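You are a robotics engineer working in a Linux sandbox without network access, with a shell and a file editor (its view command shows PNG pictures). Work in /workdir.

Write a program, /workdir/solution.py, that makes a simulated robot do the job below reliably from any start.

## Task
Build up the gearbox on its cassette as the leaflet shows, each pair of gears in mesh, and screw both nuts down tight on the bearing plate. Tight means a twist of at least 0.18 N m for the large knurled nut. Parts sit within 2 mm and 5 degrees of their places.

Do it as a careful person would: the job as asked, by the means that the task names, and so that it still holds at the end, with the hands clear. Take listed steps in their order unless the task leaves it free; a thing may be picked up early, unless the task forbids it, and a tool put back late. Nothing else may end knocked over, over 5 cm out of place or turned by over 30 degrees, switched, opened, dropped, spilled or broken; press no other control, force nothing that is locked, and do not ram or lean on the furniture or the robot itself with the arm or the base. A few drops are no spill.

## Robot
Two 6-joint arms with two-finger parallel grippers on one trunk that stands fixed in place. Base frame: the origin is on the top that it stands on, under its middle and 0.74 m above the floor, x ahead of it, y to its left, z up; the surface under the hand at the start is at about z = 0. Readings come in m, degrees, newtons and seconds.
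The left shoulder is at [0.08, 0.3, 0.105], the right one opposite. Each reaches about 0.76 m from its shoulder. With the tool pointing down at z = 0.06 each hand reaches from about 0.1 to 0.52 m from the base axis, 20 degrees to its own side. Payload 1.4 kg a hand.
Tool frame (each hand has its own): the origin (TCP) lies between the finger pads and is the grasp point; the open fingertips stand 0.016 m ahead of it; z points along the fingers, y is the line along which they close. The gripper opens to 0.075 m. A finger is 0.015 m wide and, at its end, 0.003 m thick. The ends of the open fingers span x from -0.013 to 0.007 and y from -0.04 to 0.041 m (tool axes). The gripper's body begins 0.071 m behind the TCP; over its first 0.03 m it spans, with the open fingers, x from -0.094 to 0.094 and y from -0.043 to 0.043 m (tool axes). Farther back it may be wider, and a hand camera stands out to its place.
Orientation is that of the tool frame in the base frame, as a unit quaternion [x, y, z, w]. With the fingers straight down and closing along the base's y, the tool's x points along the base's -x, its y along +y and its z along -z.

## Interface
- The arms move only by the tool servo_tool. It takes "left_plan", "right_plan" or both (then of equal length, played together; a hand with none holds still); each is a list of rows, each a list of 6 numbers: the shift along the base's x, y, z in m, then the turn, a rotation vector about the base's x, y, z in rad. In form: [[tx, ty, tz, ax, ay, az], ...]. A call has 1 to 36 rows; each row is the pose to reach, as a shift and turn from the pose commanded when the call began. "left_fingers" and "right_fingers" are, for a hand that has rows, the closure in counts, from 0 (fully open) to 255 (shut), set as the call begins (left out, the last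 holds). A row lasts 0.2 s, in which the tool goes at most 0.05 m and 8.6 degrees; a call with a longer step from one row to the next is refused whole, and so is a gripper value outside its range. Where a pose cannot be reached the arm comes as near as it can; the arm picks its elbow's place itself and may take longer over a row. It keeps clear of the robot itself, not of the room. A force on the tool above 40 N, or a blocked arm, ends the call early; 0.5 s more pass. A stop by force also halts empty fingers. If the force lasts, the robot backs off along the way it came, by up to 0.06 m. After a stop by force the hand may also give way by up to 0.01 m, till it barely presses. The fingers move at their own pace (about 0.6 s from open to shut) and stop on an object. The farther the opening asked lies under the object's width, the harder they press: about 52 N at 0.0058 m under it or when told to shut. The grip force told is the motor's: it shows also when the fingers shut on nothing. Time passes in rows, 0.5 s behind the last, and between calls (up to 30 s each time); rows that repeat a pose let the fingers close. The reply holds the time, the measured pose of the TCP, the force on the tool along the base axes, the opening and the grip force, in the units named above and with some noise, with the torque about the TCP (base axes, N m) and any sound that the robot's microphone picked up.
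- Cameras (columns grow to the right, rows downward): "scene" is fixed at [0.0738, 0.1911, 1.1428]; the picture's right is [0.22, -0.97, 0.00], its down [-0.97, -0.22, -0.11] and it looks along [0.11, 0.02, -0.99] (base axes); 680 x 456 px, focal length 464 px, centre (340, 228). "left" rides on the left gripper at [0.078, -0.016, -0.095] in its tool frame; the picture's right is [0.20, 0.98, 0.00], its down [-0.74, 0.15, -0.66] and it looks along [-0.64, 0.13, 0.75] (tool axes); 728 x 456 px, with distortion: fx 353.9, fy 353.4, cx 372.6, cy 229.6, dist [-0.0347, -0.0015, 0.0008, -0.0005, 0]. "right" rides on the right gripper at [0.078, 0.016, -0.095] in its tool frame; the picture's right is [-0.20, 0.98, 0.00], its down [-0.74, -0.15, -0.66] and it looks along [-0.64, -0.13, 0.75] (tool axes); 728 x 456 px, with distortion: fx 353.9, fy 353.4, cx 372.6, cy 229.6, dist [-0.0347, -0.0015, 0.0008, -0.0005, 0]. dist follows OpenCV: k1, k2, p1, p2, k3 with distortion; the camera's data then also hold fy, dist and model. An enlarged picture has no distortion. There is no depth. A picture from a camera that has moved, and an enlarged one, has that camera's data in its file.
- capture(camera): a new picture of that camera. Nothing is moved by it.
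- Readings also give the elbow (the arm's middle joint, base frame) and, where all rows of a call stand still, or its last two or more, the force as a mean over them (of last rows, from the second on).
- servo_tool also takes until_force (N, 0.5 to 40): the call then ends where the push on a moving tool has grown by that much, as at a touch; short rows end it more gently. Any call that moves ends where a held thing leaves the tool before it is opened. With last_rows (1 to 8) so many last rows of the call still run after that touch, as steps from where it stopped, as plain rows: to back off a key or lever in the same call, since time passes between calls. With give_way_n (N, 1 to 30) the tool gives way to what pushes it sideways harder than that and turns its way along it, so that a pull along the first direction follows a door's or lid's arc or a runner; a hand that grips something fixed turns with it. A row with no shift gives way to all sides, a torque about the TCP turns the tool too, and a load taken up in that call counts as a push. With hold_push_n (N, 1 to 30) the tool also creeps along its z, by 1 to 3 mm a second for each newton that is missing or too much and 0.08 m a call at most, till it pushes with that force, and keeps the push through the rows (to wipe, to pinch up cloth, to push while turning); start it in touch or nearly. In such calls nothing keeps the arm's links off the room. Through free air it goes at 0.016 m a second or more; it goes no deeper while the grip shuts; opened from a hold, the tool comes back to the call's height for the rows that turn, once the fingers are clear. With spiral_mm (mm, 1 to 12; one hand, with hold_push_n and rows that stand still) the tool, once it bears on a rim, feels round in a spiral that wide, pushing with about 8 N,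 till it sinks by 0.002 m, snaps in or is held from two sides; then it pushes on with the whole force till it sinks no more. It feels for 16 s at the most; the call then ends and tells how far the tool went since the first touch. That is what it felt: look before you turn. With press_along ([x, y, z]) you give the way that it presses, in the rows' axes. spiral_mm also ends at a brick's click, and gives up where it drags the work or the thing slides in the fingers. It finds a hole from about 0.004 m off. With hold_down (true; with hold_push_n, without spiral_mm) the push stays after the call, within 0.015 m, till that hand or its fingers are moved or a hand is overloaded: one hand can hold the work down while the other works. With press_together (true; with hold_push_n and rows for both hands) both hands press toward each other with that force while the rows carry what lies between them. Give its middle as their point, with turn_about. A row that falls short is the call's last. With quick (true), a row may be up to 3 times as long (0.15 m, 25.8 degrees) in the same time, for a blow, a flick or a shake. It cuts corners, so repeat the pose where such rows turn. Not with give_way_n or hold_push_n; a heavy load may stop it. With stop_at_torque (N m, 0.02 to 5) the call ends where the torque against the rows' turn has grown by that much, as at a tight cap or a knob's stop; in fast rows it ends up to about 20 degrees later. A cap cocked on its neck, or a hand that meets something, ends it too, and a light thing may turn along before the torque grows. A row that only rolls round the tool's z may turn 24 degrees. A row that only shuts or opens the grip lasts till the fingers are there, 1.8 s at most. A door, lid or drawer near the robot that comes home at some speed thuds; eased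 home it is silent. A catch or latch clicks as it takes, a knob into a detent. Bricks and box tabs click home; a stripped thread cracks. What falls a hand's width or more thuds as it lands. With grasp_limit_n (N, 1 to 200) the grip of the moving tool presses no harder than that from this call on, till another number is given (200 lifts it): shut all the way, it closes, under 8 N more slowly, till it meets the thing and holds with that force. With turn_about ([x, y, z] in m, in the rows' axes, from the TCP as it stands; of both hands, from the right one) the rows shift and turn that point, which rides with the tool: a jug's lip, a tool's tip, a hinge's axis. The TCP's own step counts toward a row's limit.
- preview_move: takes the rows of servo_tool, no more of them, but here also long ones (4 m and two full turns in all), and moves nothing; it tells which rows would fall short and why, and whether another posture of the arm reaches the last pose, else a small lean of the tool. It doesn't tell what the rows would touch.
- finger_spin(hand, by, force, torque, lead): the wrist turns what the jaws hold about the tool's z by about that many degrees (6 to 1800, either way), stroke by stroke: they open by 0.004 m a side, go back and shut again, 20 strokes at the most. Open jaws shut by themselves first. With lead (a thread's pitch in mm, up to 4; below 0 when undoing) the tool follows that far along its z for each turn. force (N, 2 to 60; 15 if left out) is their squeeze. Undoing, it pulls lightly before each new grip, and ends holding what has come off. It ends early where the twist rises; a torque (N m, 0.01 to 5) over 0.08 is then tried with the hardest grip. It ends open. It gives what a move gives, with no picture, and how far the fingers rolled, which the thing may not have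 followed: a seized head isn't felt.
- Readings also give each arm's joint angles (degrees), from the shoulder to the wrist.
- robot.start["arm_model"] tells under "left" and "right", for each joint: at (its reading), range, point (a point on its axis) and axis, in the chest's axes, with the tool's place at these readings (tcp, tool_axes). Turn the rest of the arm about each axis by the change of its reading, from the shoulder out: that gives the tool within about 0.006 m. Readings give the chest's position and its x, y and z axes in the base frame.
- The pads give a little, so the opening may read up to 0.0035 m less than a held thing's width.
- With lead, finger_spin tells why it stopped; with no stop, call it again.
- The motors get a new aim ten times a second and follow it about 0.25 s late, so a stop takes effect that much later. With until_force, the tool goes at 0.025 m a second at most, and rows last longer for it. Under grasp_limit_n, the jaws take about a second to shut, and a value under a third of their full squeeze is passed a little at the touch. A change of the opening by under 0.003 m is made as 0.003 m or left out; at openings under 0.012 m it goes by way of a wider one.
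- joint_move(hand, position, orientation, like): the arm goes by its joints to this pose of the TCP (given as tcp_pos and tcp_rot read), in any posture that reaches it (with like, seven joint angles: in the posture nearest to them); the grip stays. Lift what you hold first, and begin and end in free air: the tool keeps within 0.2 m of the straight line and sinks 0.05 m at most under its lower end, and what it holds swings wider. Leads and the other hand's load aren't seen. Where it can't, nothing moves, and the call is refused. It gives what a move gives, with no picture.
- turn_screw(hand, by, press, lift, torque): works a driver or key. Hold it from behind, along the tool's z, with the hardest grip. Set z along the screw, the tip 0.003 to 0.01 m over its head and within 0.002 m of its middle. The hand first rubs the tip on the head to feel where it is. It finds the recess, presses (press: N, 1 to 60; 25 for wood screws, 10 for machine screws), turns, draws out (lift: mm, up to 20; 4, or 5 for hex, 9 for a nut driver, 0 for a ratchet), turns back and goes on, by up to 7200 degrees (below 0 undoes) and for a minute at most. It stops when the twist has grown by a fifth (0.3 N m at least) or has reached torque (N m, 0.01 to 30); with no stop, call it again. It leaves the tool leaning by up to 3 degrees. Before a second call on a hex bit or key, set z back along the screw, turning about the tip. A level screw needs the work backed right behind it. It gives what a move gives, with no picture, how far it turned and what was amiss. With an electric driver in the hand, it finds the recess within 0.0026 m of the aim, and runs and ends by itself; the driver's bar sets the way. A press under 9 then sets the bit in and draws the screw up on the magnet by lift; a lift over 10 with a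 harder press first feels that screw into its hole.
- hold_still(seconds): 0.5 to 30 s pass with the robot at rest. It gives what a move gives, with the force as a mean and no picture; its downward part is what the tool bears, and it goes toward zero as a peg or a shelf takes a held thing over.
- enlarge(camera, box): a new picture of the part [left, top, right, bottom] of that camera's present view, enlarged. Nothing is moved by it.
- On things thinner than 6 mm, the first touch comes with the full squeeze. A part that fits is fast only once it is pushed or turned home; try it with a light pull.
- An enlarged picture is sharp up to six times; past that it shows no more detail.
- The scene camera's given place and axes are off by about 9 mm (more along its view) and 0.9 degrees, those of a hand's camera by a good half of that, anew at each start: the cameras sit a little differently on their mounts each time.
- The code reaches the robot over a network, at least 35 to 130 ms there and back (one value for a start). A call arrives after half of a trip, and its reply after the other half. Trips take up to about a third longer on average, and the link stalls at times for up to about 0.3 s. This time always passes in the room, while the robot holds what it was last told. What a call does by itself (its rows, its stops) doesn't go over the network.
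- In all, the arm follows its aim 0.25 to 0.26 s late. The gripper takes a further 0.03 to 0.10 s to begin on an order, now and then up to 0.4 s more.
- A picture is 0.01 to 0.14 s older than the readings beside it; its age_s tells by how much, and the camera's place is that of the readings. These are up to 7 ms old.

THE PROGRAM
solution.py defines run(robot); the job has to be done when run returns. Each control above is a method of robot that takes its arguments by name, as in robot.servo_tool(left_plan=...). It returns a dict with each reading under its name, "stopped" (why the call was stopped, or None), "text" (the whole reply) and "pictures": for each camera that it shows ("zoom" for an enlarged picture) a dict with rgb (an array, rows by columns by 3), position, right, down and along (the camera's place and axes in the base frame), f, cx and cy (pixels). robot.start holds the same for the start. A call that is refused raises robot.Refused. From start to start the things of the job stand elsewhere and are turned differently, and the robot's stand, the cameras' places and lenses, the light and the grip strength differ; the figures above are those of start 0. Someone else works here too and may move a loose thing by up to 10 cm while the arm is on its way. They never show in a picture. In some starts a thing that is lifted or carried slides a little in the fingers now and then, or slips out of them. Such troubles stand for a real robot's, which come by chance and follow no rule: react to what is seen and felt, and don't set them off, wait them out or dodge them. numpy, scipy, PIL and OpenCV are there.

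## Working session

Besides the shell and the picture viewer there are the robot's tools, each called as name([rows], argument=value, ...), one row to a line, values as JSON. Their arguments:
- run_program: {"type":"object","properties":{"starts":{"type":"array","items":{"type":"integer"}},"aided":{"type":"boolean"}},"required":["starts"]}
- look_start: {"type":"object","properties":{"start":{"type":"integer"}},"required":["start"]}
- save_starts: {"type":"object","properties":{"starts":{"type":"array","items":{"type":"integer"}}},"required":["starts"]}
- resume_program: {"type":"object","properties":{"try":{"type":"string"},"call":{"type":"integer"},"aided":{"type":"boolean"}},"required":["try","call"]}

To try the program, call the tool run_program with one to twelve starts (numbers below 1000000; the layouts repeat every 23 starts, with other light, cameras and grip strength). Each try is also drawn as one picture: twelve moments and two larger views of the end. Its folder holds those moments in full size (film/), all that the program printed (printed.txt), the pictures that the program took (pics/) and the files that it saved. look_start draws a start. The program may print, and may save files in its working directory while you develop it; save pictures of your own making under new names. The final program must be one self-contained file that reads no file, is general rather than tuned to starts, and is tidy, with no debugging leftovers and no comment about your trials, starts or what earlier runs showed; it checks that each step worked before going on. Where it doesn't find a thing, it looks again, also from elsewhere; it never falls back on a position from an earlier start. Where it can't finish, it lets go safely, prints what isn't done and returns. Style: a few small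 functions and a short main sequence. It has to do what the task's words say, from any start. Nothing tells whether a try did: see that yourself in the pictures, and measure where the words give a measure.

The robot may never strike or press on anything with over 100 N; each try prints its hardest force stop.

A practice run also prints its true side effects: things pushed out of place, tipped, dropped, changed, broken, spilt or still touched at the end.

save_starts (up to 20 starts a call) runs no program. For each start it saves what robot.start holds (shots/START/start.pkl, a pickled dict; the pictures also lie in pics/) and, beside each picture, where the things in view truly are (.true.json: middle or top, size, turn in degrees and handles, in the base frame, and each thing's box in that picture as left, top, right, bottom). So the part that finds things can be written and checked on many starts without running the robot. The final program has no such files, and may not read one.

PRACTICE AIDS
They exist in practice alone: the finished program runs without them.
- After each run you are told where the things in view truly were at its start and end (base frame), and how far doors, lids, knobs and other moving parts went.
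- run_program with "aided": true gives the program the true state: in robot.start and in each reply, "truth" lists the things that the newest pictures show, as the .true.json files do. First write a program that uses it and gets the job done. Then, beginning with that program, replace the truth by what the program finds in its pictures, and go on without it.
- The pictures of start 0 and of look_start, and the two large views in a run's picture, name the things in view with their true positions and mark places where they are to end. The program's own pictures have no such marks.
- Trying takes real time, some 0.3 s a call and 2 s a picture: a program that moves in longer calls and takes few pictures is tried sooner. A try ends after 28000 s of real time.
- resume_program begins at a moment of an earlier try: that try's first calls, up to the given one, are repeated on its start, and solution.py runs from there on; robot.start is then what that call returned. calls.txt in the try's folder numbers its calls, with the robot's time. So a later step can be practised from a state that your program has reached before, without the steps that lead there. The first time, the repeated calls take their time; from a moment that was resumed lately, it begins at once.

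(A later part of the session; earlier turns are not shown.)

```bash
cd /workdir; cat src/a_geom.py src/b_vision.py src/c_parts.py
```

```text
import cv2
import numpy as np
from numpy.linalg import inv, norm
from scipy.optimize import least_squares
from scipy.spatial.transform import Rotation

MM, DEG = 1e-3, np.pi / 180


# ---------------------------------------------------------------- poses

def rot(v):
    return cv2.Rodrigues(np.array(v, float))[0]


def rotvec(R):
    return Rotation.from_matrix(R).as_rotvec()


def pose(R=np.eye(3), p=(0, 0, 0)):
    T = np.eye(4)
    T[:3, :3], T[:3, 3] = R, p
    return T


def flat(x, y, z=0, yaw=0):
    return pose(rot([0, 0, yaw]), (x, y, z))


def apply(T, P):
    return P @ T[:3, :3].T + T[:3, 3]


def delta(A, B):
    """Shift and turn that lead from pose B to pose A."""
    return np.r_[A[:3, 3] - B[:3, 3], rotvec(A[:3, :3] @ B[:3, :3].T)]


def nudge(T, d):
    return pose(rot(d[3:]) @ T[:3, :3], T[:3, 3] + d[:3])


def raised(T, h):
    return flat(0, 0, h) @ T


def yaw_of(T):
    return np.arctan2(T[1, 0], T[0, 0])


def tilt_of(T):
    return np.arccos(np.clip(T[2, 2], -1, 1))


def upright(T):
    return tilt_of(T) < 25 * DEG


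def line(A, B, step=.02, turn=.1):
    d = delta(B, A)
    n = int(np.ceil(max(norm(d[:3]) / step, norm(d[3:]) / turn, 1)))
    return [nudge(A, d * i / n) for i in range(1, n + 1)]


# ---------------------------------------------------------------- kinematics
# Joints: base yaw, shoulder, elbow, wrist pitch, wrist tilt, roll.

UPPER, FORE, WRIST, CRANK = .264, .2522, .074, 13.75 * DEG
TCP = np.array([.044, 0, .1663])
LOW = np.array([-140, -88, 28, -88, -88, -118]) * DEG
HIGH = np.array([140, 118, 175, 88, 88, 118]) * DEG


def forward(side, q):
    elbow, pitch = q[1] + q[2] - CRANK, q[1] + q[2] + q[3]
    r = .02 + UPPER * np.sin(q[1]) + FORE * np.sin(elbow) + WRIST * np.sin(pitch)
    z = .105 + UPPER * np.cos(q[1]) + FORE * np.cos(elbow) + WRIST * np.cos(pitch)
    R = rot([0, 0, q[0]]) @ rot([0, pitch, 0]) @ rot([q[4], 0, 0]) @ rot([0, 0, q[5]])
    return pose(R, R @ TCP + [.06 + r * np.cos(q[0]), .3 * side + r * np.sin(q[0]), z])


def inverse(side, T):
    """Joint angles for a tool pose; out of reach they break the elbow's limit."""
    w = T[:3, 3] - T[:3, :3] @ TCP - [.06, .3 * side, .105]
    yaw = np.arctan2(w[1], w[0])
    M = rot([0, 0, -yaw]) @ T[:3, :3]
    pitch = np.arctan2(M[0, 2], M[2, 2]) % (2 * np.pi)
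    r, z = np.hypot(w[0], w[1]) - .02 - WRIST * np.sin(pitch), w[2] - WRIST * np.cos(pitch)
    bend = np.arccos(np.clip((r * r + z * z - UPPER ** 2 - FORE ** 2) / (2 * UPPER * FORE), -1, 1))
    shoulder = np.arctan2(r, z) - np.arctan2(FORE * np.sin(bend), UPPER + FORE * np.cos(bend))
    return np.array([yaw, shoulder, bend + CRANK, pitch - shoulder - bend - CRANK,
                     -np.arcsin(M[1, 2]), np.arctan2(M[1, 0], M[1, 1])])


def slack(q):
    """The angle that is left to the nearest joint limit."""
    return min((q - LOW).min(), (HIGH - q).min())


def weight_torques(q):
    """Rough torque of the arm's own weight on each joint, N m."""
    pitch = q[1] + q[2] + q[3]
    hand = .05 * np.cos(q[4]) * np.sin(pitch) + WRIST * np.sin(pitch)
    fore = 13 * hand + 22 * FORE * np.sin(q[1] + q[2] - CRANK)
    return np.array([0, fore + 34 * UPPER * np.sin(q[1]), fore, 13 * hand, .65 * np.cos(pitch) * -np.sin(q[4]), 0])
from a_geom import *


# ---------------------------------------------------------------- shapes

def outline(x0, x1, y0, y1, z):
    return [(x0, y0, z), (x1, y0, z), (x1, y1, z), (x0, y1, z), (x0, y0, z)]


def circle(x, y, r, z, count):
    a = np.arange(count) * 2 * np.pi / count
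    return np.c_[x + r * np.cos(a), y + r * np.sin(a), z + 0 * a]


class Shape:
    """A thing's solid, its visible edges and its colours, given in mm.

    rods: upright cylinders (x, y, r, z0, z1); cores: the same, without a sharp outline;
    boxes: (x0, x1, y0, y1, z0, z1); rings: level circles (x, y, r, z); paths: polylines;
    marks: circles, each with its colour; tilts: the angles at which it can lie when it has tumbled.
    """

    def __init__(self, rods=(), cores=(), boxes=(), rings=(), paths=(), step=1.2, marks=(), tilts=()):
        self.rods = np.reshape(rods, (-1, 5)) * MM
        self.round = np.reshape([*rods, *cores], (-1, 5)) * MM
        self.boxes = np.reshape(boxes, (-1, 6)) * MM
        self.marks = [(circle(*ring, 16) * MM, colour) for ring, colour in marks]
        self.rests = [np.eye(4)] + [self.lying(tilt * DEG) for tilt in tilts]
        points, tangents = [np.zeros((0, 3))], [np.zeros((0, 3))]
        for ring in rings:
            points.append(circle(*ring, int(2 * np.pi * ring[2] / step) + 8))
            tangents.append(np.cross([0, 0, 1], circle(0, 0, 1, 0, len(points[-1]))))
        for path in paths:
            for p, d in zip(path, np.diff(path, axis=0)):
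                t = np.linspace(.04, .96, int(norm(d) / step / 1.5) + 2)[:, None]
                points.append(p + t * d)
                tangents.append(0 * t + d / norm(d))
        self.points, self.tangents = np.vstack(points) * MM, np.vstack(tangents)

    def joined(self, other, shift):
        """This shape together with another one that is shifted."""
        both, (x, y, z) = Shape(), shift
        moves = dict(rods=[x, y, 0, z, z], round=[x, y, 0, z, z], boxes=[x, x, y, y, z, z], points=shift, tangents=0)
        for name, move in moves.items():
            setattr(both, name, np.vstack([getattr(self, name), getattr(other, name) + move]))
        return both

    def edges(self, eye):
        """Edge points and their directions, with the rods' outlines as seen from eye."""
        points, tangents = [self.points], [self.tangents]
        for x, y, r, z0, z1 in self.rods:
            toward = np.arctan2(eye[1] - y, eye[0] - x)
            spread = np.arccos(min(1, r / np.hypot(eye[0] - x, eye[1] - y)))
            z = np.arange(z0 + MM, z1 - MM / 2, 2 * MM)
            for a in (toward - spread, toward + spread):
                points.append(np.c_[x + r * np.cos(a) + 0 * z, y + r * np.sin(a) + 0 * z, z])
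                tangents.append(np.tile([0, 0, 1.], (len(z), 1)))
        return np.vstack(points), np.vstack(tangents)

    def hides(self, P, eye, grow=-.3 * MM):
        """Which of the points P the solid hides from eye."""
        d, hidden = eye - P + 1e-9, np.zeros(len(P), bool)
        for x, y, r, z0, z1 in self.round:
            o = P[:, :2] - [x, y]
            a, b = (d[:, :2] ** 2).sum(1), (o * d[:, :2]).sum(1)
            root = np.sqrt(np.maximum(b * b - a * ((o * o).sum(1) - (r + grow) ** 2), 0))
            t = np.sort([(z0 - grow - P[:, 2]) / d[:, 2], (z1 + grow - P[:, 2]) / d[:, 2]], 0)
            hidden |= np.maximum((-b - root) / a, t[0]).clip(0) < np.minimum((root - b) / a, t[1]).clip(None, 1)
        for box in self.boxes:
            t = np.sort([(box[::2] - grow - P) / d, (box[1::2] + grow - P) / d], 0)
            hidden |= t[0].max(1).clip(0) < t[1].min(1).clip(None, 1)
        return hidden

    def distance(self, P):
        """Distance of each point from the solid, zero inside."""
        near = np.full(len(P), np.inf)
        for x, y, r, z0, z1 in self.round:
            side = np.hypot(P[:, 0] - x, P[:, 1] - y) - r
            near = np.minimum(near, np.hypot(side.clip(0), np.maximum(z0 - P[:, 2], P[:, 2] - z1).clip(0)))
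        for box in self.boxes:
            near = np.minimum(near, norm(np.maximum(box[::2] - P, P - box[1::2]).clip(0), axis=1))
        return near

    def pieces(self):
        """Points spread over the surface of each cylinder and box."""
        for x, y, r, z0, z1 in self.round:
            yield np.vstack([circle(x, y, r, z, 12) for z in np.linspace(z0, z1, int((z1 - z0) / .02) + 2)])
        for box in self.boxes:
            axes = [np.linspace(lo, hi, int((hi - lo) / .015) + 2) for lo, hi in box.reshape(3, 2)]
            yield np.stack(np.meshgrid(*axes), -1).reshape(-1, 3)

    def hull(self):
        return np.vstack(list(self.pieces()))

    def middle(self):
        return (self.hull().min(0) + self.hull().max(0)) / 2

    def size(self):
        return np.ptp(self.hull(), axis=0)

    def lying(self, tilt):
        """Its pose when it touches the table at the origin, tilted toward x."""
        R = rot([0, tilt, 0])
        return pose(R, [-R[0] @ self.middle(), 0, -(self.hull() @ R[2]).min()])


FINGER = np.array([(-18, 0, 0), (-6, 0, 16), (5, 0, 16), (5, 2.9, 16), (5.3, 7.6, -11.2), (5.2, 15.6, -30)])
FINGER_BACK = np.array([(-80, 0, -60), (5, 0, -60), (5, 28, -60), (-80, 10, -60)])
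PALM = np.array([(x, y, z) for x in (-94, 6) for y in (-48, 48) for z in (-53, -90)])


def both_fingers(points, width):
    return [(points + [0, width / MM / 2, 0]) * [1, side, 1] for side in (1, -1)]


# ---------------------------------------------------------------- pictures

class Picture:
    """An undistorted picture, the camera's pose, and the things that stand in the view."""

    def __init__(self, data):
        self.rgb, self.f, self.centre = data['rgb'], data['f'], np.array([data['cx'], data['cy']])
        self.pose = pose(np.c_[data['right'], data['down'], data['along']], data['position'])
        self.soft = cv2.GaussianBlur(np.sqrt(self.rgb.astype(np.float32) + 10), (0, 0), 1)
        self.free = np.pad(np.ones(np.subtract(self.rgb.shape[:2], 8), np.uint8), 4)
        self.screens, self.known_slopes = [], {}

    def pixels(self, P):
        X = apply(inv(self.pose), P)
        return self.f * X[..., :2] / X[..., 2:].clip(.005) + self.centre

    def on_plane(self, u, z):
        """The points at height z that the pixels u show."""
        rays = np.c_[(u - self.centre) / self.f, np.ones(len(u))] @ self.pose[:3, :3].T
        return self.pose[:3, 3] + rays * (z - self.pose[2, 3]) / rays[:, 2:].clip(None, -.01)

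    def slopes(self, blur):
        if blur not in self.known_slopes:
            soft = cv2.GaussianBlur(self.soft, (0, 0), blur)
            self.known_slopes[blur] = [cv2.Sobel(soft, -1, *axis) / 8 for axis in ((1, 0), (0, 1))]
        return self.known_slopes[blur]

    def blank(self, P, rim=7):
        """Leave out the part of the picture that the convex hull of P covers."""
        P = P[apply(inv(self.pose), P)[:, 2] > .01]
        if len(P):
            hull = cv2.convexHull(self.pixels(P).astype(np.int32))
            cv2.fillConvexPoly(self.free, hull, 0)
            cv2.polylines(self.free, [hull], True, 0, rim)

    def sees(self, P):
        seen = sample(self.free, self.pixels(P)[None])[0] > 0
        for shape, W in self.screens:
            seen &= ~shape.hides(apply(inv(W), P), (inv(W) @ self.pose)[:3, 3], .5 * MM)
        return seen

    def edges(self, shape, W, all_over=False):
        """A shape's visible edge points at pose W, their pixels and their normals there."""
        eye = (inv(W) @ self.pose)[:3, 3]
        P, D = shape.edges(eye)
        keep = ~shape.hides(P, eye) & (all_over or self.sees(apply(W, P)))
        P, D = apply(W, P[keep]), D[keep] @ W[:3, :3].T
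        u = self.pixels(P)
        t = self.pixels(P + 1e-4 * D) - u
        return P, u, t[:, ::-1] * [-1, 1] / (norm(t, axis=1)[:, None] + 1e-12)

    def match(self, u, normal, blur):
        """For each pixel, the way along its normal to the likeliest edge, and how likely that is."""
        reach = int(2.5 * blur) + 3
        k = np.arange(-reach, reach + 1)
        U, along = u[:, None] + k[:, None] * normal[:, None], 1.5 * normal[:, None, ::-1] * [1, -1]
        colour = sum(sample(self.soft, U + i * along) for i in (-1, 0, 1)) / 3
        g = norm(colour[:, 2:] - colour[:, :-2], axis=2)
        a, b, c = g[:, :-2], g[:, 1:-1], g[:, 2:]
        way = k[2:-2] + ((a - c) / (2 * (a - 2 * b + c) - 1e-9)).clip(-.5, .5)
        weight = ((b >= a) & (b > c)) * b * b / (b * b + .25) * np.exp(-way ** 2 / (2 * blur ** 2))
        best = np.arange(len(u)), weight.argmax(1)
        return way[best], weight[best]


def sample(image, u):
    if not u.size:
        return np.zeros(u.shape[:2] + image.shape[2:])
    u = u.astype(np.float32)
    return cv2.remap(image, u[..., 0], u[..., 1], cv2.INTER_LINEAR)


def fit(pictures, shape, guess, spread, blurs=(5, 3.5, 2.5, 1.7, 1.2, 1.2)):
    """Move a shape till its edges lie on those in the pictures.

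    spread tells how far off guess may be (6 figures, or a covariance). Gives the pose,
    the information that the pictures hold on it, and the share of edges that were found.
    """
    prior = inv(spread if np.ndim(spread) == 2 else np.diag(np.square(spread)))
    W = guess
    for blur in np.repeat(blurs, 2):
        info, pull, weights = np.zeros((6, 6)), np.zeros(6), []
        for picture in pictures:
            P, u, normal = picture.edges(shape, W)
            if len(P) < 10:
                continue
            way, weight = picture.match(u, normal, blur)
            X = apply(inv(picture.pose), P)
            G = np.c_[normal, -(normal * X[:, :2]).sum(1) / X[:, 2]] * picture.f / X[:, 2:] @ picture.pose[:3, :3].T
            J = np.c_[G, np.cross(P - W[:3, 3], G)]
            info += J.T * weight @ J / (10 * blur ** 2)
            pull += J.T * weight @ way / (10 * blur ** 2)
            weights += list(weight)
        W = nudge(W, np.linalg.solve(info + prior, pull - prior @ delta(W, guess)))
    return W, info, sum(weights) / (len(weights) + 10)


def slide(pictures, shape, poses, moves, step=.001):
    """The pose that best lines the shape up with the pictures' edges, among the poses shifted by each of moves."""
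    scores = np.zeros((len(poses), len(moves)))
    for picture in pictures:
        for W, score in zip(poses, scores):
            P, _, normal = picture.edges(shape, W, all_over=True)
            if len(P) < 10:
                continue
            P, normal = P[::len(P) // 120 + 1], normal[::len(P) // 120 + 1]
            blur = max(1, .7 * step * picture.f / norm(W[:3, 3] - picture.pose[:3, 3]))
            U = picture.pixels(P + moves[:, None])
            gx, gy = (sample(image, U) for image in picture.slopes(round(blur)))
            across = norm(gx * normal[:, :1] + gy * normal[:, 1:], axis=2)
            along = norm(gx * normal[:, 1:] - gy * normal[:, :1], axis=2)
            score += (sample(picture.free, U) * (across - along) / (across + along + .4 / blur)).mean(1)
    best_pose, best_move = np.unravel_index(scores.argmax(), scores.shape)
    return flat(*moves[best_move]) @ poses[best_pose]


def lattice(reach, step):
    """Shifts on a grid; reach gives its half size along x, y and z."""
    axes = [np.arange(-r, r + step / 2, step) for r in reach]
    return np.stack(np.meshgrid(*axes), -1).reshape(-1, 3)
from b_vision import *


# ---------------------------------------------------------------- the things of the job (mm)
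# The cassette's frame lies on the table between the seats, with x toward the green post.

SEAT = {'input': -23, 'output': 23}
POSTS, POST_TOP, STUD_TOP, PITCH = (-66, 74), 107, 126.5, 1.25
BASE_TOP, SEAT_FLOOR, BAR_TOP, SHAFT_FOOT, SHAFT_TOP = 9, 18, 23.5, 8.7, 118

# Colours as logarithms against the table's: red over green, blue over green, brightness.
COLOUR = dict(white=(-.15, .28, .3), yellow=(0, -.85, .35), red=(.85, .23, -.65), blue=(-.55, .9, -.25),
              green=(-1, -.25, .1), orange=(.55, 0, -.35), brass=(0, -.4, 0), dark=(0, .1, -.9), wood=(0, -.05, -.1))


CASSETTE = Shape(
    rods=[rod for x in POSTS for rod in ((x, 0, 8.9, BAR_TOP, POST_TOP), (x, 0, 3.85, POST_TOP, 125))],
    boxes=[(-92, 100, -50, 50, 2.4, BASE_TOP), (-79, 87, -26, 26, BASE_TOP, BAR_TOP)],
    rings=[(x, 0, r, z) for x in POSTS for r, z in ((8.9, BAR_TOP), (8.9, POST_TOP), (2.9, STUD_TOP))]
    + [(x, 0, 17.2, BAR_TOP) for x in SEAT.values()] + [(x, y, 7.2, 9.5) for x in (-80, 88) for y in (-39, 39)],
    paths=[outline(-92, 100, -50, 50, 2.4), outline(-80.3, 88.3, -27.2, 27.2, BASE_TOP),
           outline(-79, 87, -26, 26, BAR_TOP)],
    step=1.6)
BEARING = Shape(
    rods=[(0, 0, 16, 0, 9.6)], rings=[(0, 0, 15.9, 9.5), (0, 0, 13.27, 10), (0, 0, 8.5, 10), (0, 0, 5.9, 10)],
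    step=.7, marks=[((0, 0, 11, 10), 'orange')], tilts=[90])
INPUT_SHAFT = Shape(
    rods=[(0, 0, 5.9, 1.5, 19), (0, 0, 11.1, 31, 40.5), (0, 0, 7.4, 40.5, 96.3), (0, 0, 5.9, 96.3, 107.5)],
    cores=[(0, 0, 15, 19, 29)],
    rings=[(0, 0, r, z) for r, z in ((5.9, 1.5), (11.1, 35), (11.1, 40.5), (7.4, 40.5), (7.4, 96.3), (5.9, 97.8), (4.4, 109))],
    marks=[((0, 0, 7.4, 70), 'dark'), ((0, 0, 11.1, 38), 'white')], tilts=[96.7])
OUTPUT_SHAFT = Shape(
    rods=[(0, 0, 10.7, 19, 22), (0, 0, 8.4, 22, 96.4), (0, 0, 5.9, 96.4, 107.5)], cores=[(0, 0, 5.9, 0, 19)],
    rings=[(0, 0, r, z) for r, z in ((10.7, 19), (10.7, 22), (8.4, 22), (8.4, 96.4), (5.9, 97.8), (4.4, 109))],
    marks=[((0, 0, 8.4, 70), 'wood')], tilts=[91.8])
PLATE = Shape(
    boxes=[(-80, 88, -20, 20, 0, 12)],
    rings=[(x, 0, r, 12) for x in SEAT.values() for r in (6.1, 9.4)] + [(x, 0, 4.3, 12) for x in POSTS],
    paths=[outline(-80, 88, -20, 20, 12)] + [[(x, -20, 12), (x, 20, 12)] for x in (44, 56)],
    marks=[((50, 0, 4, 12), 'green')])
NUT = Shape(
    rods=[(0, 0, 11.7, 2, 15)], cores=[(0, 0, 13, 0, 2)],
    rings=[(0, 0, 11.7, 15), (0, 0, 4.5, 15), (0, 0, 13, 0), (0, 0, 4.5, 0)],
    step=.7, marks=[((0, 0, 8, z), 'brass') for z in (0, 15)], tilts=[96, 180])
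BLOCK = Shape(boxes=[(-52, 52, -22, 22, 0, 24)], paths=[outline(-52, 52, -22, 22, z) for z in (0, 24)],
              marks=[((0, 0, 10, 24), 'wood')])
LEAFLET = Shape(boxes=[(-220, 220, 0, 10, 0, 330)], step=4,
                paths=[[(-210, 0, 250), (-210, 0, 0), (210, 0, 0), (210, 0, 250)]])
LEANING = pose(rot([-.62, 0, 0]))  # as a leaflet stands
STAND = Shape(cores=[(0, 0, 50, 0, 1200)] + [(60, y, *size) for y in (-300, 300) for size in ((40, 0, 60), (70, 60, 140))],
              boxes=[(20, 96, y - 102, y + 102, 0, 20) for y in (-300, 300)])
TABLE = Shape(boxes=[(-2000, 2000, -2000, 2000, -500, 0)])


def gear_shape(teeth, hub, bore, colour):
    return Shape(rods=[(0, 0, hub, 9, 18.6)], cores=[(0, 0, teeth + 2, 0, 9)], step=.7,
                 rings=[(0, 0, teeth - 2.5, 9), (0, 0, hub, 18.5), (0, 0, bore, 19), (0, 0, teeth - 2.5, 0), (0, 0, bore, 0)],
                 marks=[((0, 0, hub - 2.5, 19), colour)], tilts=[90, 180])


class Part:
    """A part: its shape, how wide and how low the fingers take it, and its place on the cassette."""

    def __init__(self, name, shape, width, tip, x, z, entry):
        self.name, self.shape, self.width, self.tip = name, shape, width * MM, tip * MM
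        self.grips = [(self.width, self.tip), (shape.size()[0], .002)]  # as given, and across its whole width
        self.place = flat(x * MM, 0, z * MM)
        self.short = max(0, BAR_TOP + .5 - z - tip) * MM  # the fingertips stop it this far above its place
        self.entry = (entry - z) * MM - self.short  # and this far above that it first meets the assembly
        self.pose = None

    def choose_grip(self):
        """A gear is taken by its hub, but by its teeth when it has tumbled."""
        self.width, self.tip = self.grips['gear' in self.name and not upright(self.pose)]

    def opening(self):
        """Narrow for a gear, so that its disc stops fingers that come too low."""
        return self.width + (.01 if 'gear' in self.name else .018)


def parts_in_order():
    parts = [Part('bearing', BEARING, 32, 4.5, x, SEAT_FLOOR, BAR_TOP) for x in SEAT.values()]
    parts += [Part('input shaft', INPUT_SHAFT, 15, 76, SEAT['input'], SHAFT_FOOT, 28),
              Part('output shaft', OUTPUT_SHAFT, 17, 76, SEAT['output'], SHAFT_FOOT, 28)]
    for colour, pinion, z in (('white', 13, 30.5), ('yellow', 17, 49.5), ('red', 21, 68.5), ('blue', 24, 87.5)):
        parts.append(Part(colour + ' output gear', gear_shape(46 - pinion, 14.2, 8.95, colour), 28.4, 11,
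                          SEAT['output'], z, SHAFT_TOP))
        if colour != 'white':
            parts.append(Part(colour + ' input gear', gear_shape(pinion, 12.65, 7.95, colour), 25.3, 11,
                              SEAT['input'], z, SHAFT_TOP))
    parts.append(Part('plate', PLATE, 40, 2.5, 0, POST_TOP, STUD_TOP))
    return parts + [Part('nut', NUT, 23.4, 4, x, POST_TOP + 12, STUD_TOP) for x in POSTS]
```

```bash
cd /workdir; cat src/d_arm.py src/e_plan.py
```

```text
from c_parts import *


# ---------------------------------------------------------------- the arm

FINGER_BALLS = [(3.5, 14.5, 1.5), (-4.5, 14.5, 1.5), (3, 7, 2.2), (-11, 7, 2), (2, -2, 3), (-18, -2, 2.5), (1, -11, 4),
                (-12, -11, 4), (-26, -11, 3), (-1, -20, 6), (-17, -20, 5), (-34, -20, 3), (-3, -30, 8), (-22, -30, 7),
                (-43, -30, 4), (-5, -40, 10), (-28, -40, 9), (-54, -40, 5), (-6, -55, 13), (-30, -55, 13),
                (-55, -57, 12), (-80, -59, 11)]
HAND_BALLS = ([(x, y, -68, 10) for x in np.linspace(-84, -4, 7) for y in np.linspace(-33, 33, 6)]
              + [(-44, 0, z, 36) for z in (-105, -135, -165)] + [(x, 0, -105, 16) for x in (10, 40)])
TIPS, HAND = 8, 2 * len(FINGER_BALLS)  # where the fingertips and the fingers end in Arm.balls
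DRAG = np.array([.16, .42, .24, .24, .26, .24]) * DEG  # how far friction holds each joint behind its command


class Setback(Exception):
    """A step did not work; it may be tried again."""


class Arm:
    """One arm. Poses are true poses of the fingers, by the arm's calibration."""

    SPREAD = np.r_[[.04] * 6, [.008] * 6, .002, .002, .002, .006, .006, .006, .008, .008, .004, .015, .015, .01]

    def __init__(self, robot, name):
        self.robot, self.name, self.side = robot, name, 1 if name == 'left' else -1
        self.errors = np.zeros(24)  # joint offsets, joint sag, the hand's pose, the stand's pose
        self.sightings = []  # of the cassette: posture, its pose in the camera's frame, weights
        self.load = None  # the held part and its pose in the tool frame
        self.mishaps = []  # postures at which the present step has failed
        self.read(robot.start)
        self.aim, self.goal, self.lead, self.trim = self.reading, self.q, np.zeros(6), np.zeros(6)
        self.given_mount = self.mount = inv(self.reading) @ Picture(robot.start['pictures'][name]).pose

    def read(self, reply):
        turn = Rotation.from_quat(reply[self.name + '_tcp_rot']).as_matrix()
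        self.reading = pose(turn, reply[self.name + '_tcp_pos'])
        self.q = inverse(self.side, self.reading)
        self.width, self.force = reply[self.name + '_grip_width'], np.array(reply[self.name + '_ft_force'])
        self.reply = reply
        return reply

    def tool(self, q=None, errors=None):
        q, e = self.q if q is None else q, self.errors if errors is None else errors
        bent = q + e[:6] + e[6:12] * weight_torques(q)
        return nudge(np.eye(4), e[18:]) @ forward(self.side, bent) @ nudge(np.eye(4), e[12:18])

    def joints(self, T):
        e = self.errors
        bent = inverse(self.side, inv(nudge(np.eye(4), e[18:])) @ T @ inv(nudge(np.eye(4), e[12:18])))
        q = bent - e[:6]
        for _ in range(2):
            q = bent - e[:6] - e[6:12] * weight_torques(q)
        return q

    def ill_luck(self, q):
        """What it costs to try a posture again that is like those that have failed."""
        return 2 * sum(norm(q - mishap) < 25 * DEG for mishap in self.mishaps)

    def play(self, postures, opening=None, **options):
        """Run through joint postures, each joint led by its friction; gives the reason for a stop, or None."""
        if opening is not None:
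            options[self.name + '_fingers'] = int(np.clip(255 * (1 - opening / .075), 0, 255))
        poses = [self.aim]
        for q in postures:
            moving = abs(q - self.goal) > .06 * DEG
            self.lead = np.where(moving, np.sign(q - self.goal) * DRAG, self.lead)
            self.goal = np.where(moving, q, self.goal)
            poses += line(poses[-1], forward(self.side, q + self.lead + self.trim), .045, .14)
        for i in range(1, len(poses), 36):
            rows = [delta(T, self.aim).tolist() for T in poses[i:i + 36]]
            reply = self.read(self.robot.servo_tool(**{self.name + '_plan': rows}, **options))
            self.aim = poses[i:i + 36][-1]
            trace(self, options)  # DEV
            if 'out of reach' in reply['text']:
                self.relax()
                raise Setback('the %s arm could not reach' % self.name)
            if reply['stopped'] or 'hold_push_n' in options:
                self.relax()
                return reply['stopped']

    def relax(self):
        """Command the pose that the hand has got to."""
        self.aim, self.goal, self.lead, self.trim = self.reading, self.q, np.zeros(6), np.zeros(6)
        self.read(self.robot.joint_move(hand=self.name, position=self.aim[:3, 3].tolist(),
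                                        orientation=Rotation.from_matrix(self.aim[:3, :3]).as_quat().tolist(),
                                        like=list(self.reply[self.name + '_joint angles'])))
        trace(self, 'relax')  # DEV

    def follow(self, poses, opening=None, **options):
        return self.play([self.joints(T) for T in poses], opening, **options)

    def go(self, T, step=.012, **options):
        return self.follow(line(self.tool(self.goal), T, step), **options)

    def wait(self, rows=2, opening=None):
        return self.play([self.goal] * rows, opening)

    def settle(self, T, heights=(.008, .004)):
        """Come down to T in small steps, trimming the command by what each step misses."""
        for h in (*heights, 0, 0, 0):
            X = raised(T, h)
            if self.follow(line(self.tool(self.goal), X, .006) + [X]):
                raise Setback('the %s hand met something' % self.name)
            miss = delta(self.tool(), X)
            log('   miss', mmdeg(miss))  # DEV
            if h == 0 and norm(miss[:2]) < .0009 and abs(miss[2]) < .0012:
                break
            self.trim = (self.trim + .8 * (self.goal - self.q)).clip(-DEG, DEG)
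            self.lead = self.lead * (self.lead * (self.goal - self.q) > 0)
        self.lead = np.zeros(6)

    def look(self, at=None, size=0, screens=()):
        """A picture from the hand's camera: all of its view, or a field of that size round a point."""
        box, T = [0, 0, 728, 456], self.tool()
        if at is not None:
            X = apply(inv(T @ self.mount), at)
            half = np.clip(177 * size / X[2], 38, 228) * np.array([1.596, 1])
            middle = np.clip(354 * X[:2] / X[2] + [372.6, 229.6], half, [728, 456] - half)
            box = [int(v) for v in (*(middle - half), *(middle + half))]
        picture = Picture(self.robot.enlarge(camera=self.name, box=box)['pictures']['zoom'])
        picture.pose, picture.screens = T @ self.mount, list(screens)
        for finger in both_fingers(np.vstack([FINGER, FINGER_BACK]), self.width):
            for piece in (finger[:5], finger[[0, 4, 5, 6, 7, 8, 9]], PALM):
                picture.blank(apply(T, piece * MM))
        keep(self, picture, at, size)  # DEV
        return picture

    def find_mount(self):
        """Measure how the camera sits on the hand, from the outline of the fingers."""
        picture = Picture(self.robot.enlarge(camera=self.name, box=[0, 0, 728, 456])['pictures']['zoom'])
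        keep(self, picture, None, 0)  # DEV
        picture.pose, fingers = self.given_mount, Shape(paths=both_fingers(FINGER, self.width), step=.4)
        moves = lattice((.016, .016, .008), .001) * [1, 1, 2] @ picture.pose[:3, :3].T
        W = slide([picture], fingers, [np.eye(4)], moves)
        W, _, score = fit([picture], fingers, W, [.01] * 3 + [.008] * 3, (3, 2, 1.5, 1, 1))
        log('mount', self.name, round(score, 2), mmdeg(delta(W, np.eye(4)))); show('mount', picture, (fingers, W))  # DEV
        self.mount = inv(W) @ self.given_mount if score > .5 else self.given_mount

    def balls(self, q, opening):
        """Fingertips, fingers, hand and arm as balls (x, y, z, r), in that order."""
        T = self.tool(q)
        wrist = T @ pose(rot([0, 0, -q[5]]) @ rot([-q[4], 0, 0]), -TCP)
        fingers = [(x, side * (opening / MM / 2 + r), z, r) for x, z, r in FINGER_BALLS for side in (1, -1)]
        hand = np.array(fingers + HAND_BALLS + [(78, -16 * self.side, -103, 24)]) * MM
        motor = np.array([(-40, 0, 0, 40), (-72, 0, 0, 42), (0, 0, -74, 45)]) * MM
        elbow = apply(flat(.06, .3 * self.side, .105, q[0]), UPPER * np.array([np.sin(q[1]), 0, np.cos(q[1])]))
        links = np.linspace(apply(wrist, motor[2, :3]), elbow, 5)[1:]
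        return np.c_[np.vstack([apply(T, hand[:, :3]), apply(wrist, motor[:, :3]), links]),
                     np.r_[hand[:, 3], motor[:, 3], [.05] * 4]]
from d_arm import *


# ---------------------------------------------------------------- planning

LEANS = np.array([0, 10, -10, 20, -20, 30, 40, 50]) * DEG
RAISING_LEANS = np.array([-65, -70, -60, -75, -55]) * DEG  # to stand up a shaft that lies on its side
ASIDE = np.array([0, -4, 4, -8, 8, -15, 15, -22, 22, -30, 30]) * DEG  # from the mean tilt of a tumbled part
REGRIP_BY, RELEASE_BY, MESH_TWIST = .014, .006, 11 * DEG
PARK = np.array([0, -36, 80, 40, 0, 0]) * DEG
DICE = np.random.default_rng(0)


def cheapest(options):
    return min(options, key=lambda option: option[0])


def gaps(balls, things):
    """Each ball's distance from the nearest of the things."""
    P = balls[..., :3].reshape(-1, 3)
    near = np.min([shape.distance(apply(inv(W), P)) for shape, W in things], axis=0)
    return near.reshape(balls.shape[:-1]) - balls[..., 3]


def folded(arm, q):
    """Whether the wrist comes too near the base's axis, or the hand's camera too near the upper arm."""
    T = inv(flat(.06, .3 * arm.side, .105, q[0])) @ forward(arm.side, q)
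    camera = (inv(pose(rot([0, q[1], 0]), (.02, 0, 0))) @ T @ arm.given_mount)[:3, 3]
    return apply(T, -TCP)[0] < .04 or norm(camera - [0, 0, np.clip(camera[2], 0, UPPER)]) < .07


def spun(W, yaw):
    return W @ flat(0, 0, 0, yaw)


def grasp(part, lean, yaw=0):
    """The tool's pose in the part's frame, with the fingertips at the part's grip height."""
    R = rot([0, 0, yaw]) @ rot([0, np.pi - lean, 0])
    pad = np.array([-.5, 0, 12]) * MM
    under = .004 * np.cos(lean) + .0055 * abs(np.sin(lean))
    return pose(R, [part.shape.middle()[0], 0, part.tip + under] - R @ pad)


def free_yaws(shape, W):
    """The turns about its own axis under which a part at W is as good to grasp."""
    return [0] if len(shape.boxes) else [0, np.pi] if abs(W[2, 2]) < .9 else np.arange(0, 360, 8) * DEG


class Stop:
    """Where the hand comes straight down to, with a part or for it, and the room that it needs there."""

    def __init__(self, part, W, taking=False, placed=False):
        clear = part.shape.size()[2] * W[2, 2] - part.tip + .012
        self.pose, self.opening, self.placed = W, part.opening() if taking else part.width + RELEASE_BY, placed
        self.lift = max(.035, clear, (part.entry + .012) * placed)
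        self.swing = [-MESH_TWIST, MESH_TWIST] if placed and 'gear' in part.name else []
        self.yaws, self.leans = free_yaws(part.shape, W), LEANS


def best_yaw(arm, part, stop, G, things):
    """The cheapest turn of a part at a stop under which the arm can reach the grasp G: (cost, yaw)."""
    ranked, best = [], (np.inf, None)
    for yaw in stop.yaws:
        postures = [arm.joints(raised(spun(stop.pose, yaw) @ G, h)) for h in (0, stop.lift)]
        room = min(map(slack, postures))
        if room > 2.5 * DEG and not any(folded(arm, q) for q in postures):
            cost = .3 * abs(postures[0][5]) + max(0, 1 - room / (12 * DEG)) + arm.ill_luck(postures[1])
            ranked.append((cost, yaw, postures))
    for cost, yaw, postures in sorted(ranked, key=lambda entry: entry[0]):
        if cost > best[0]:
            break
        swung = [arm.joints(spun(stop.pose, yaw + turn) @ G) for turn in stop.swing]
        sweep = np.linspace(*(arm.balls(q, stop.opening) for q in postures), int(stop.lift / .012) + 2)
        free = gaps(np.array([*sweep, *(arm.balls(q, part.width) for q in swung)]), things)
        own = gaps(sweep[0, HAND:], [(part.shape, stop.pose)]).min()
        tips, gap = free[:, :TIPS].min(), min(free[:, TIPS:].min(), own)
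        if tips > -.003 and gap > 0 and all(slack(q) > DEG for q in swung):
            cost += 3 * max(0, 1 - gap / .012) ** 2 + max(0, 1 - tips / .005) + 10 * (tips < -.001 or gap < .002)
            best = min(best, (cost, yaw))
    return best


def plan_carry(arm, part, start, end, things):
    """How the arm best takes a part from one stop to another: (cost, grasp, the part's yaw at the start)."""
    best, leans = (np.inf, None, None), [(lean, (lean / (25 * DEG)) ** 2) for lean in end.leans]
    if not (upright(start.pose) and upright(end.pose)):
        halfway = np.outer((tilt_of(start.pose) + tilt_of(end.pose)) / 2 + ASIDE, [1, -1]).ravel()
        leans = [(lean, rank / 10) for rank, lean in enumerate(RAISING_LEANS if end.placed else halfway)]
    for lean, cost in leans:
        for G in [grasp(part, lean, yaw) for yaw in (0, np.pi)[:1 + len(part.shape.boxes)]]:
            put = cost + best_yaw(arm, part, end, G, things)[0] if cost < best[0] else np.inf
            if put < best[0]:
                take, yaw = best_yaw(arm, part, start, G, things)
                best = cheapest([best, (put + take, G, yaw)])
    return best


def plan_stroke(arm, nut, stop, things):
    """Restrict a nut's stop to the grasp that allows the widest clockwise stroke."""
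    options = []
    for lean in LEANS:
        tools = [stop.pose @ grasp(nut, lean, yaw) for yaw in np.arange(60) * 6 * DEG]
        postures = [arm.joints(T) for T in tools]
        good = [slack(q) > 4 * DEG and not folded(arm, q) and gaps(arm.balls(q, .04), things)[TIPS:].min() > .003
                for q in postures]
        for first in range(60):
            steps = next((n for n in range(26) if not good[first - n]), 26) - 1
            if steps > 5 and slack(arm.joints(raised(tools[first], stop.lift))) > 5 * DEG:
                rolls = postures[first][5] + postures[first - steps][5]
                cost = 25 / steps + (lean / (40 * DEG)) ** 2 + .02 * abs(rolls) + arm.ill_luck(postures[first])
                options.append((cost, lean, first, steps))
    if not options:
        raise Setback('the nut cannot be turned from here')
    _, lean, first, steps = cheapest(options)
    stop.leans, stop.yaws, stop.swing = [lean], [first * 6 * DEG], [-steps * 6 * DEG]


def joint_line(side, a, b):
    """Postures from a to b, near enough to each other for half a row each."""
    probe = [forward(side, q) for q in np.linspace(a, b, 9)]
    steps = np.array([delta(B, A) for A, B in zip(probe, probe[1:])])
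    rows = 8 * max(norm(steps[:, :3], axis=1).max() / .016, norm(steps[:, 3:], axis=1).max() / .058)
    return list(np.linspace(a, b, int(rows) + 2)[1:])


def route(arm, goal, opening, things):
    """Postures that lead to the goal posture, with arm, hand and load clear of the things; slower near them."""
    hull = apply(arm.load[1], arm.load[0].shape.hull()) if arm.load else np.zeros((0, 3))

    def survey(postures):
        balls = np.array([np.vstack([arm.balls(q, opening), np.c_[apply(arm.tool(q), hull), hull[:, 0] * 0 + MM]])
                          for q in postures])
        return balls[..., :3], gaps(balls, things)

    def clear(postures, margin):
        spots, free = survey(postures)
        for end, gap in ends:
            margin = np.minimum(margin, np.minimum(gap - .3 * abs(gap), .01) + .15 * norm(spots - end, axis=2))
        return (free >= margin).all() and not any(folded(arm, q) for q in postures[1:])

    start = arm.goal
    ends = list(zip(*survey([start, goal])))
    for attempt in range(300):
        ups = [arm.joints(raised(arm.tool(q), min(1, attempt / 25) * DICE.uniform(0, .14))) for q in (start, goal)]
        detours = DICE.uniform([-.3, -.9, -.6, -.6, -.3, -.4], [.3, 0, .4, .3, .3, .4], (2, 6))
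        a, b = np.clip(ups + min(1, attempt / 60) * DICE.random((2, 1)) * detours, LOW + 2 * DEG, HIGH - 2 * DEG)
        between = [np.r_[q[0], PARK[1:5], q[5]] for q in (a, b) if attempt > 200]
        stops = [start, a, *between, b, goal]
        path = [q for a, b in zip(stops, stops[1:]) for q in joint_line(arm.side, a, b)]
        if all(clear(path[::stride], .03 - .02 * attempt / 300) for stride in (5, 1)):
            log('route', attempt, len(path))  # DEV
            return [q for i, (q, gap) in enumerate(zip(path, survey(path)[1])) if i % 2 or gap.min() < .03]
    raise Setback('no free way for the %s arm' % arm.name)
```

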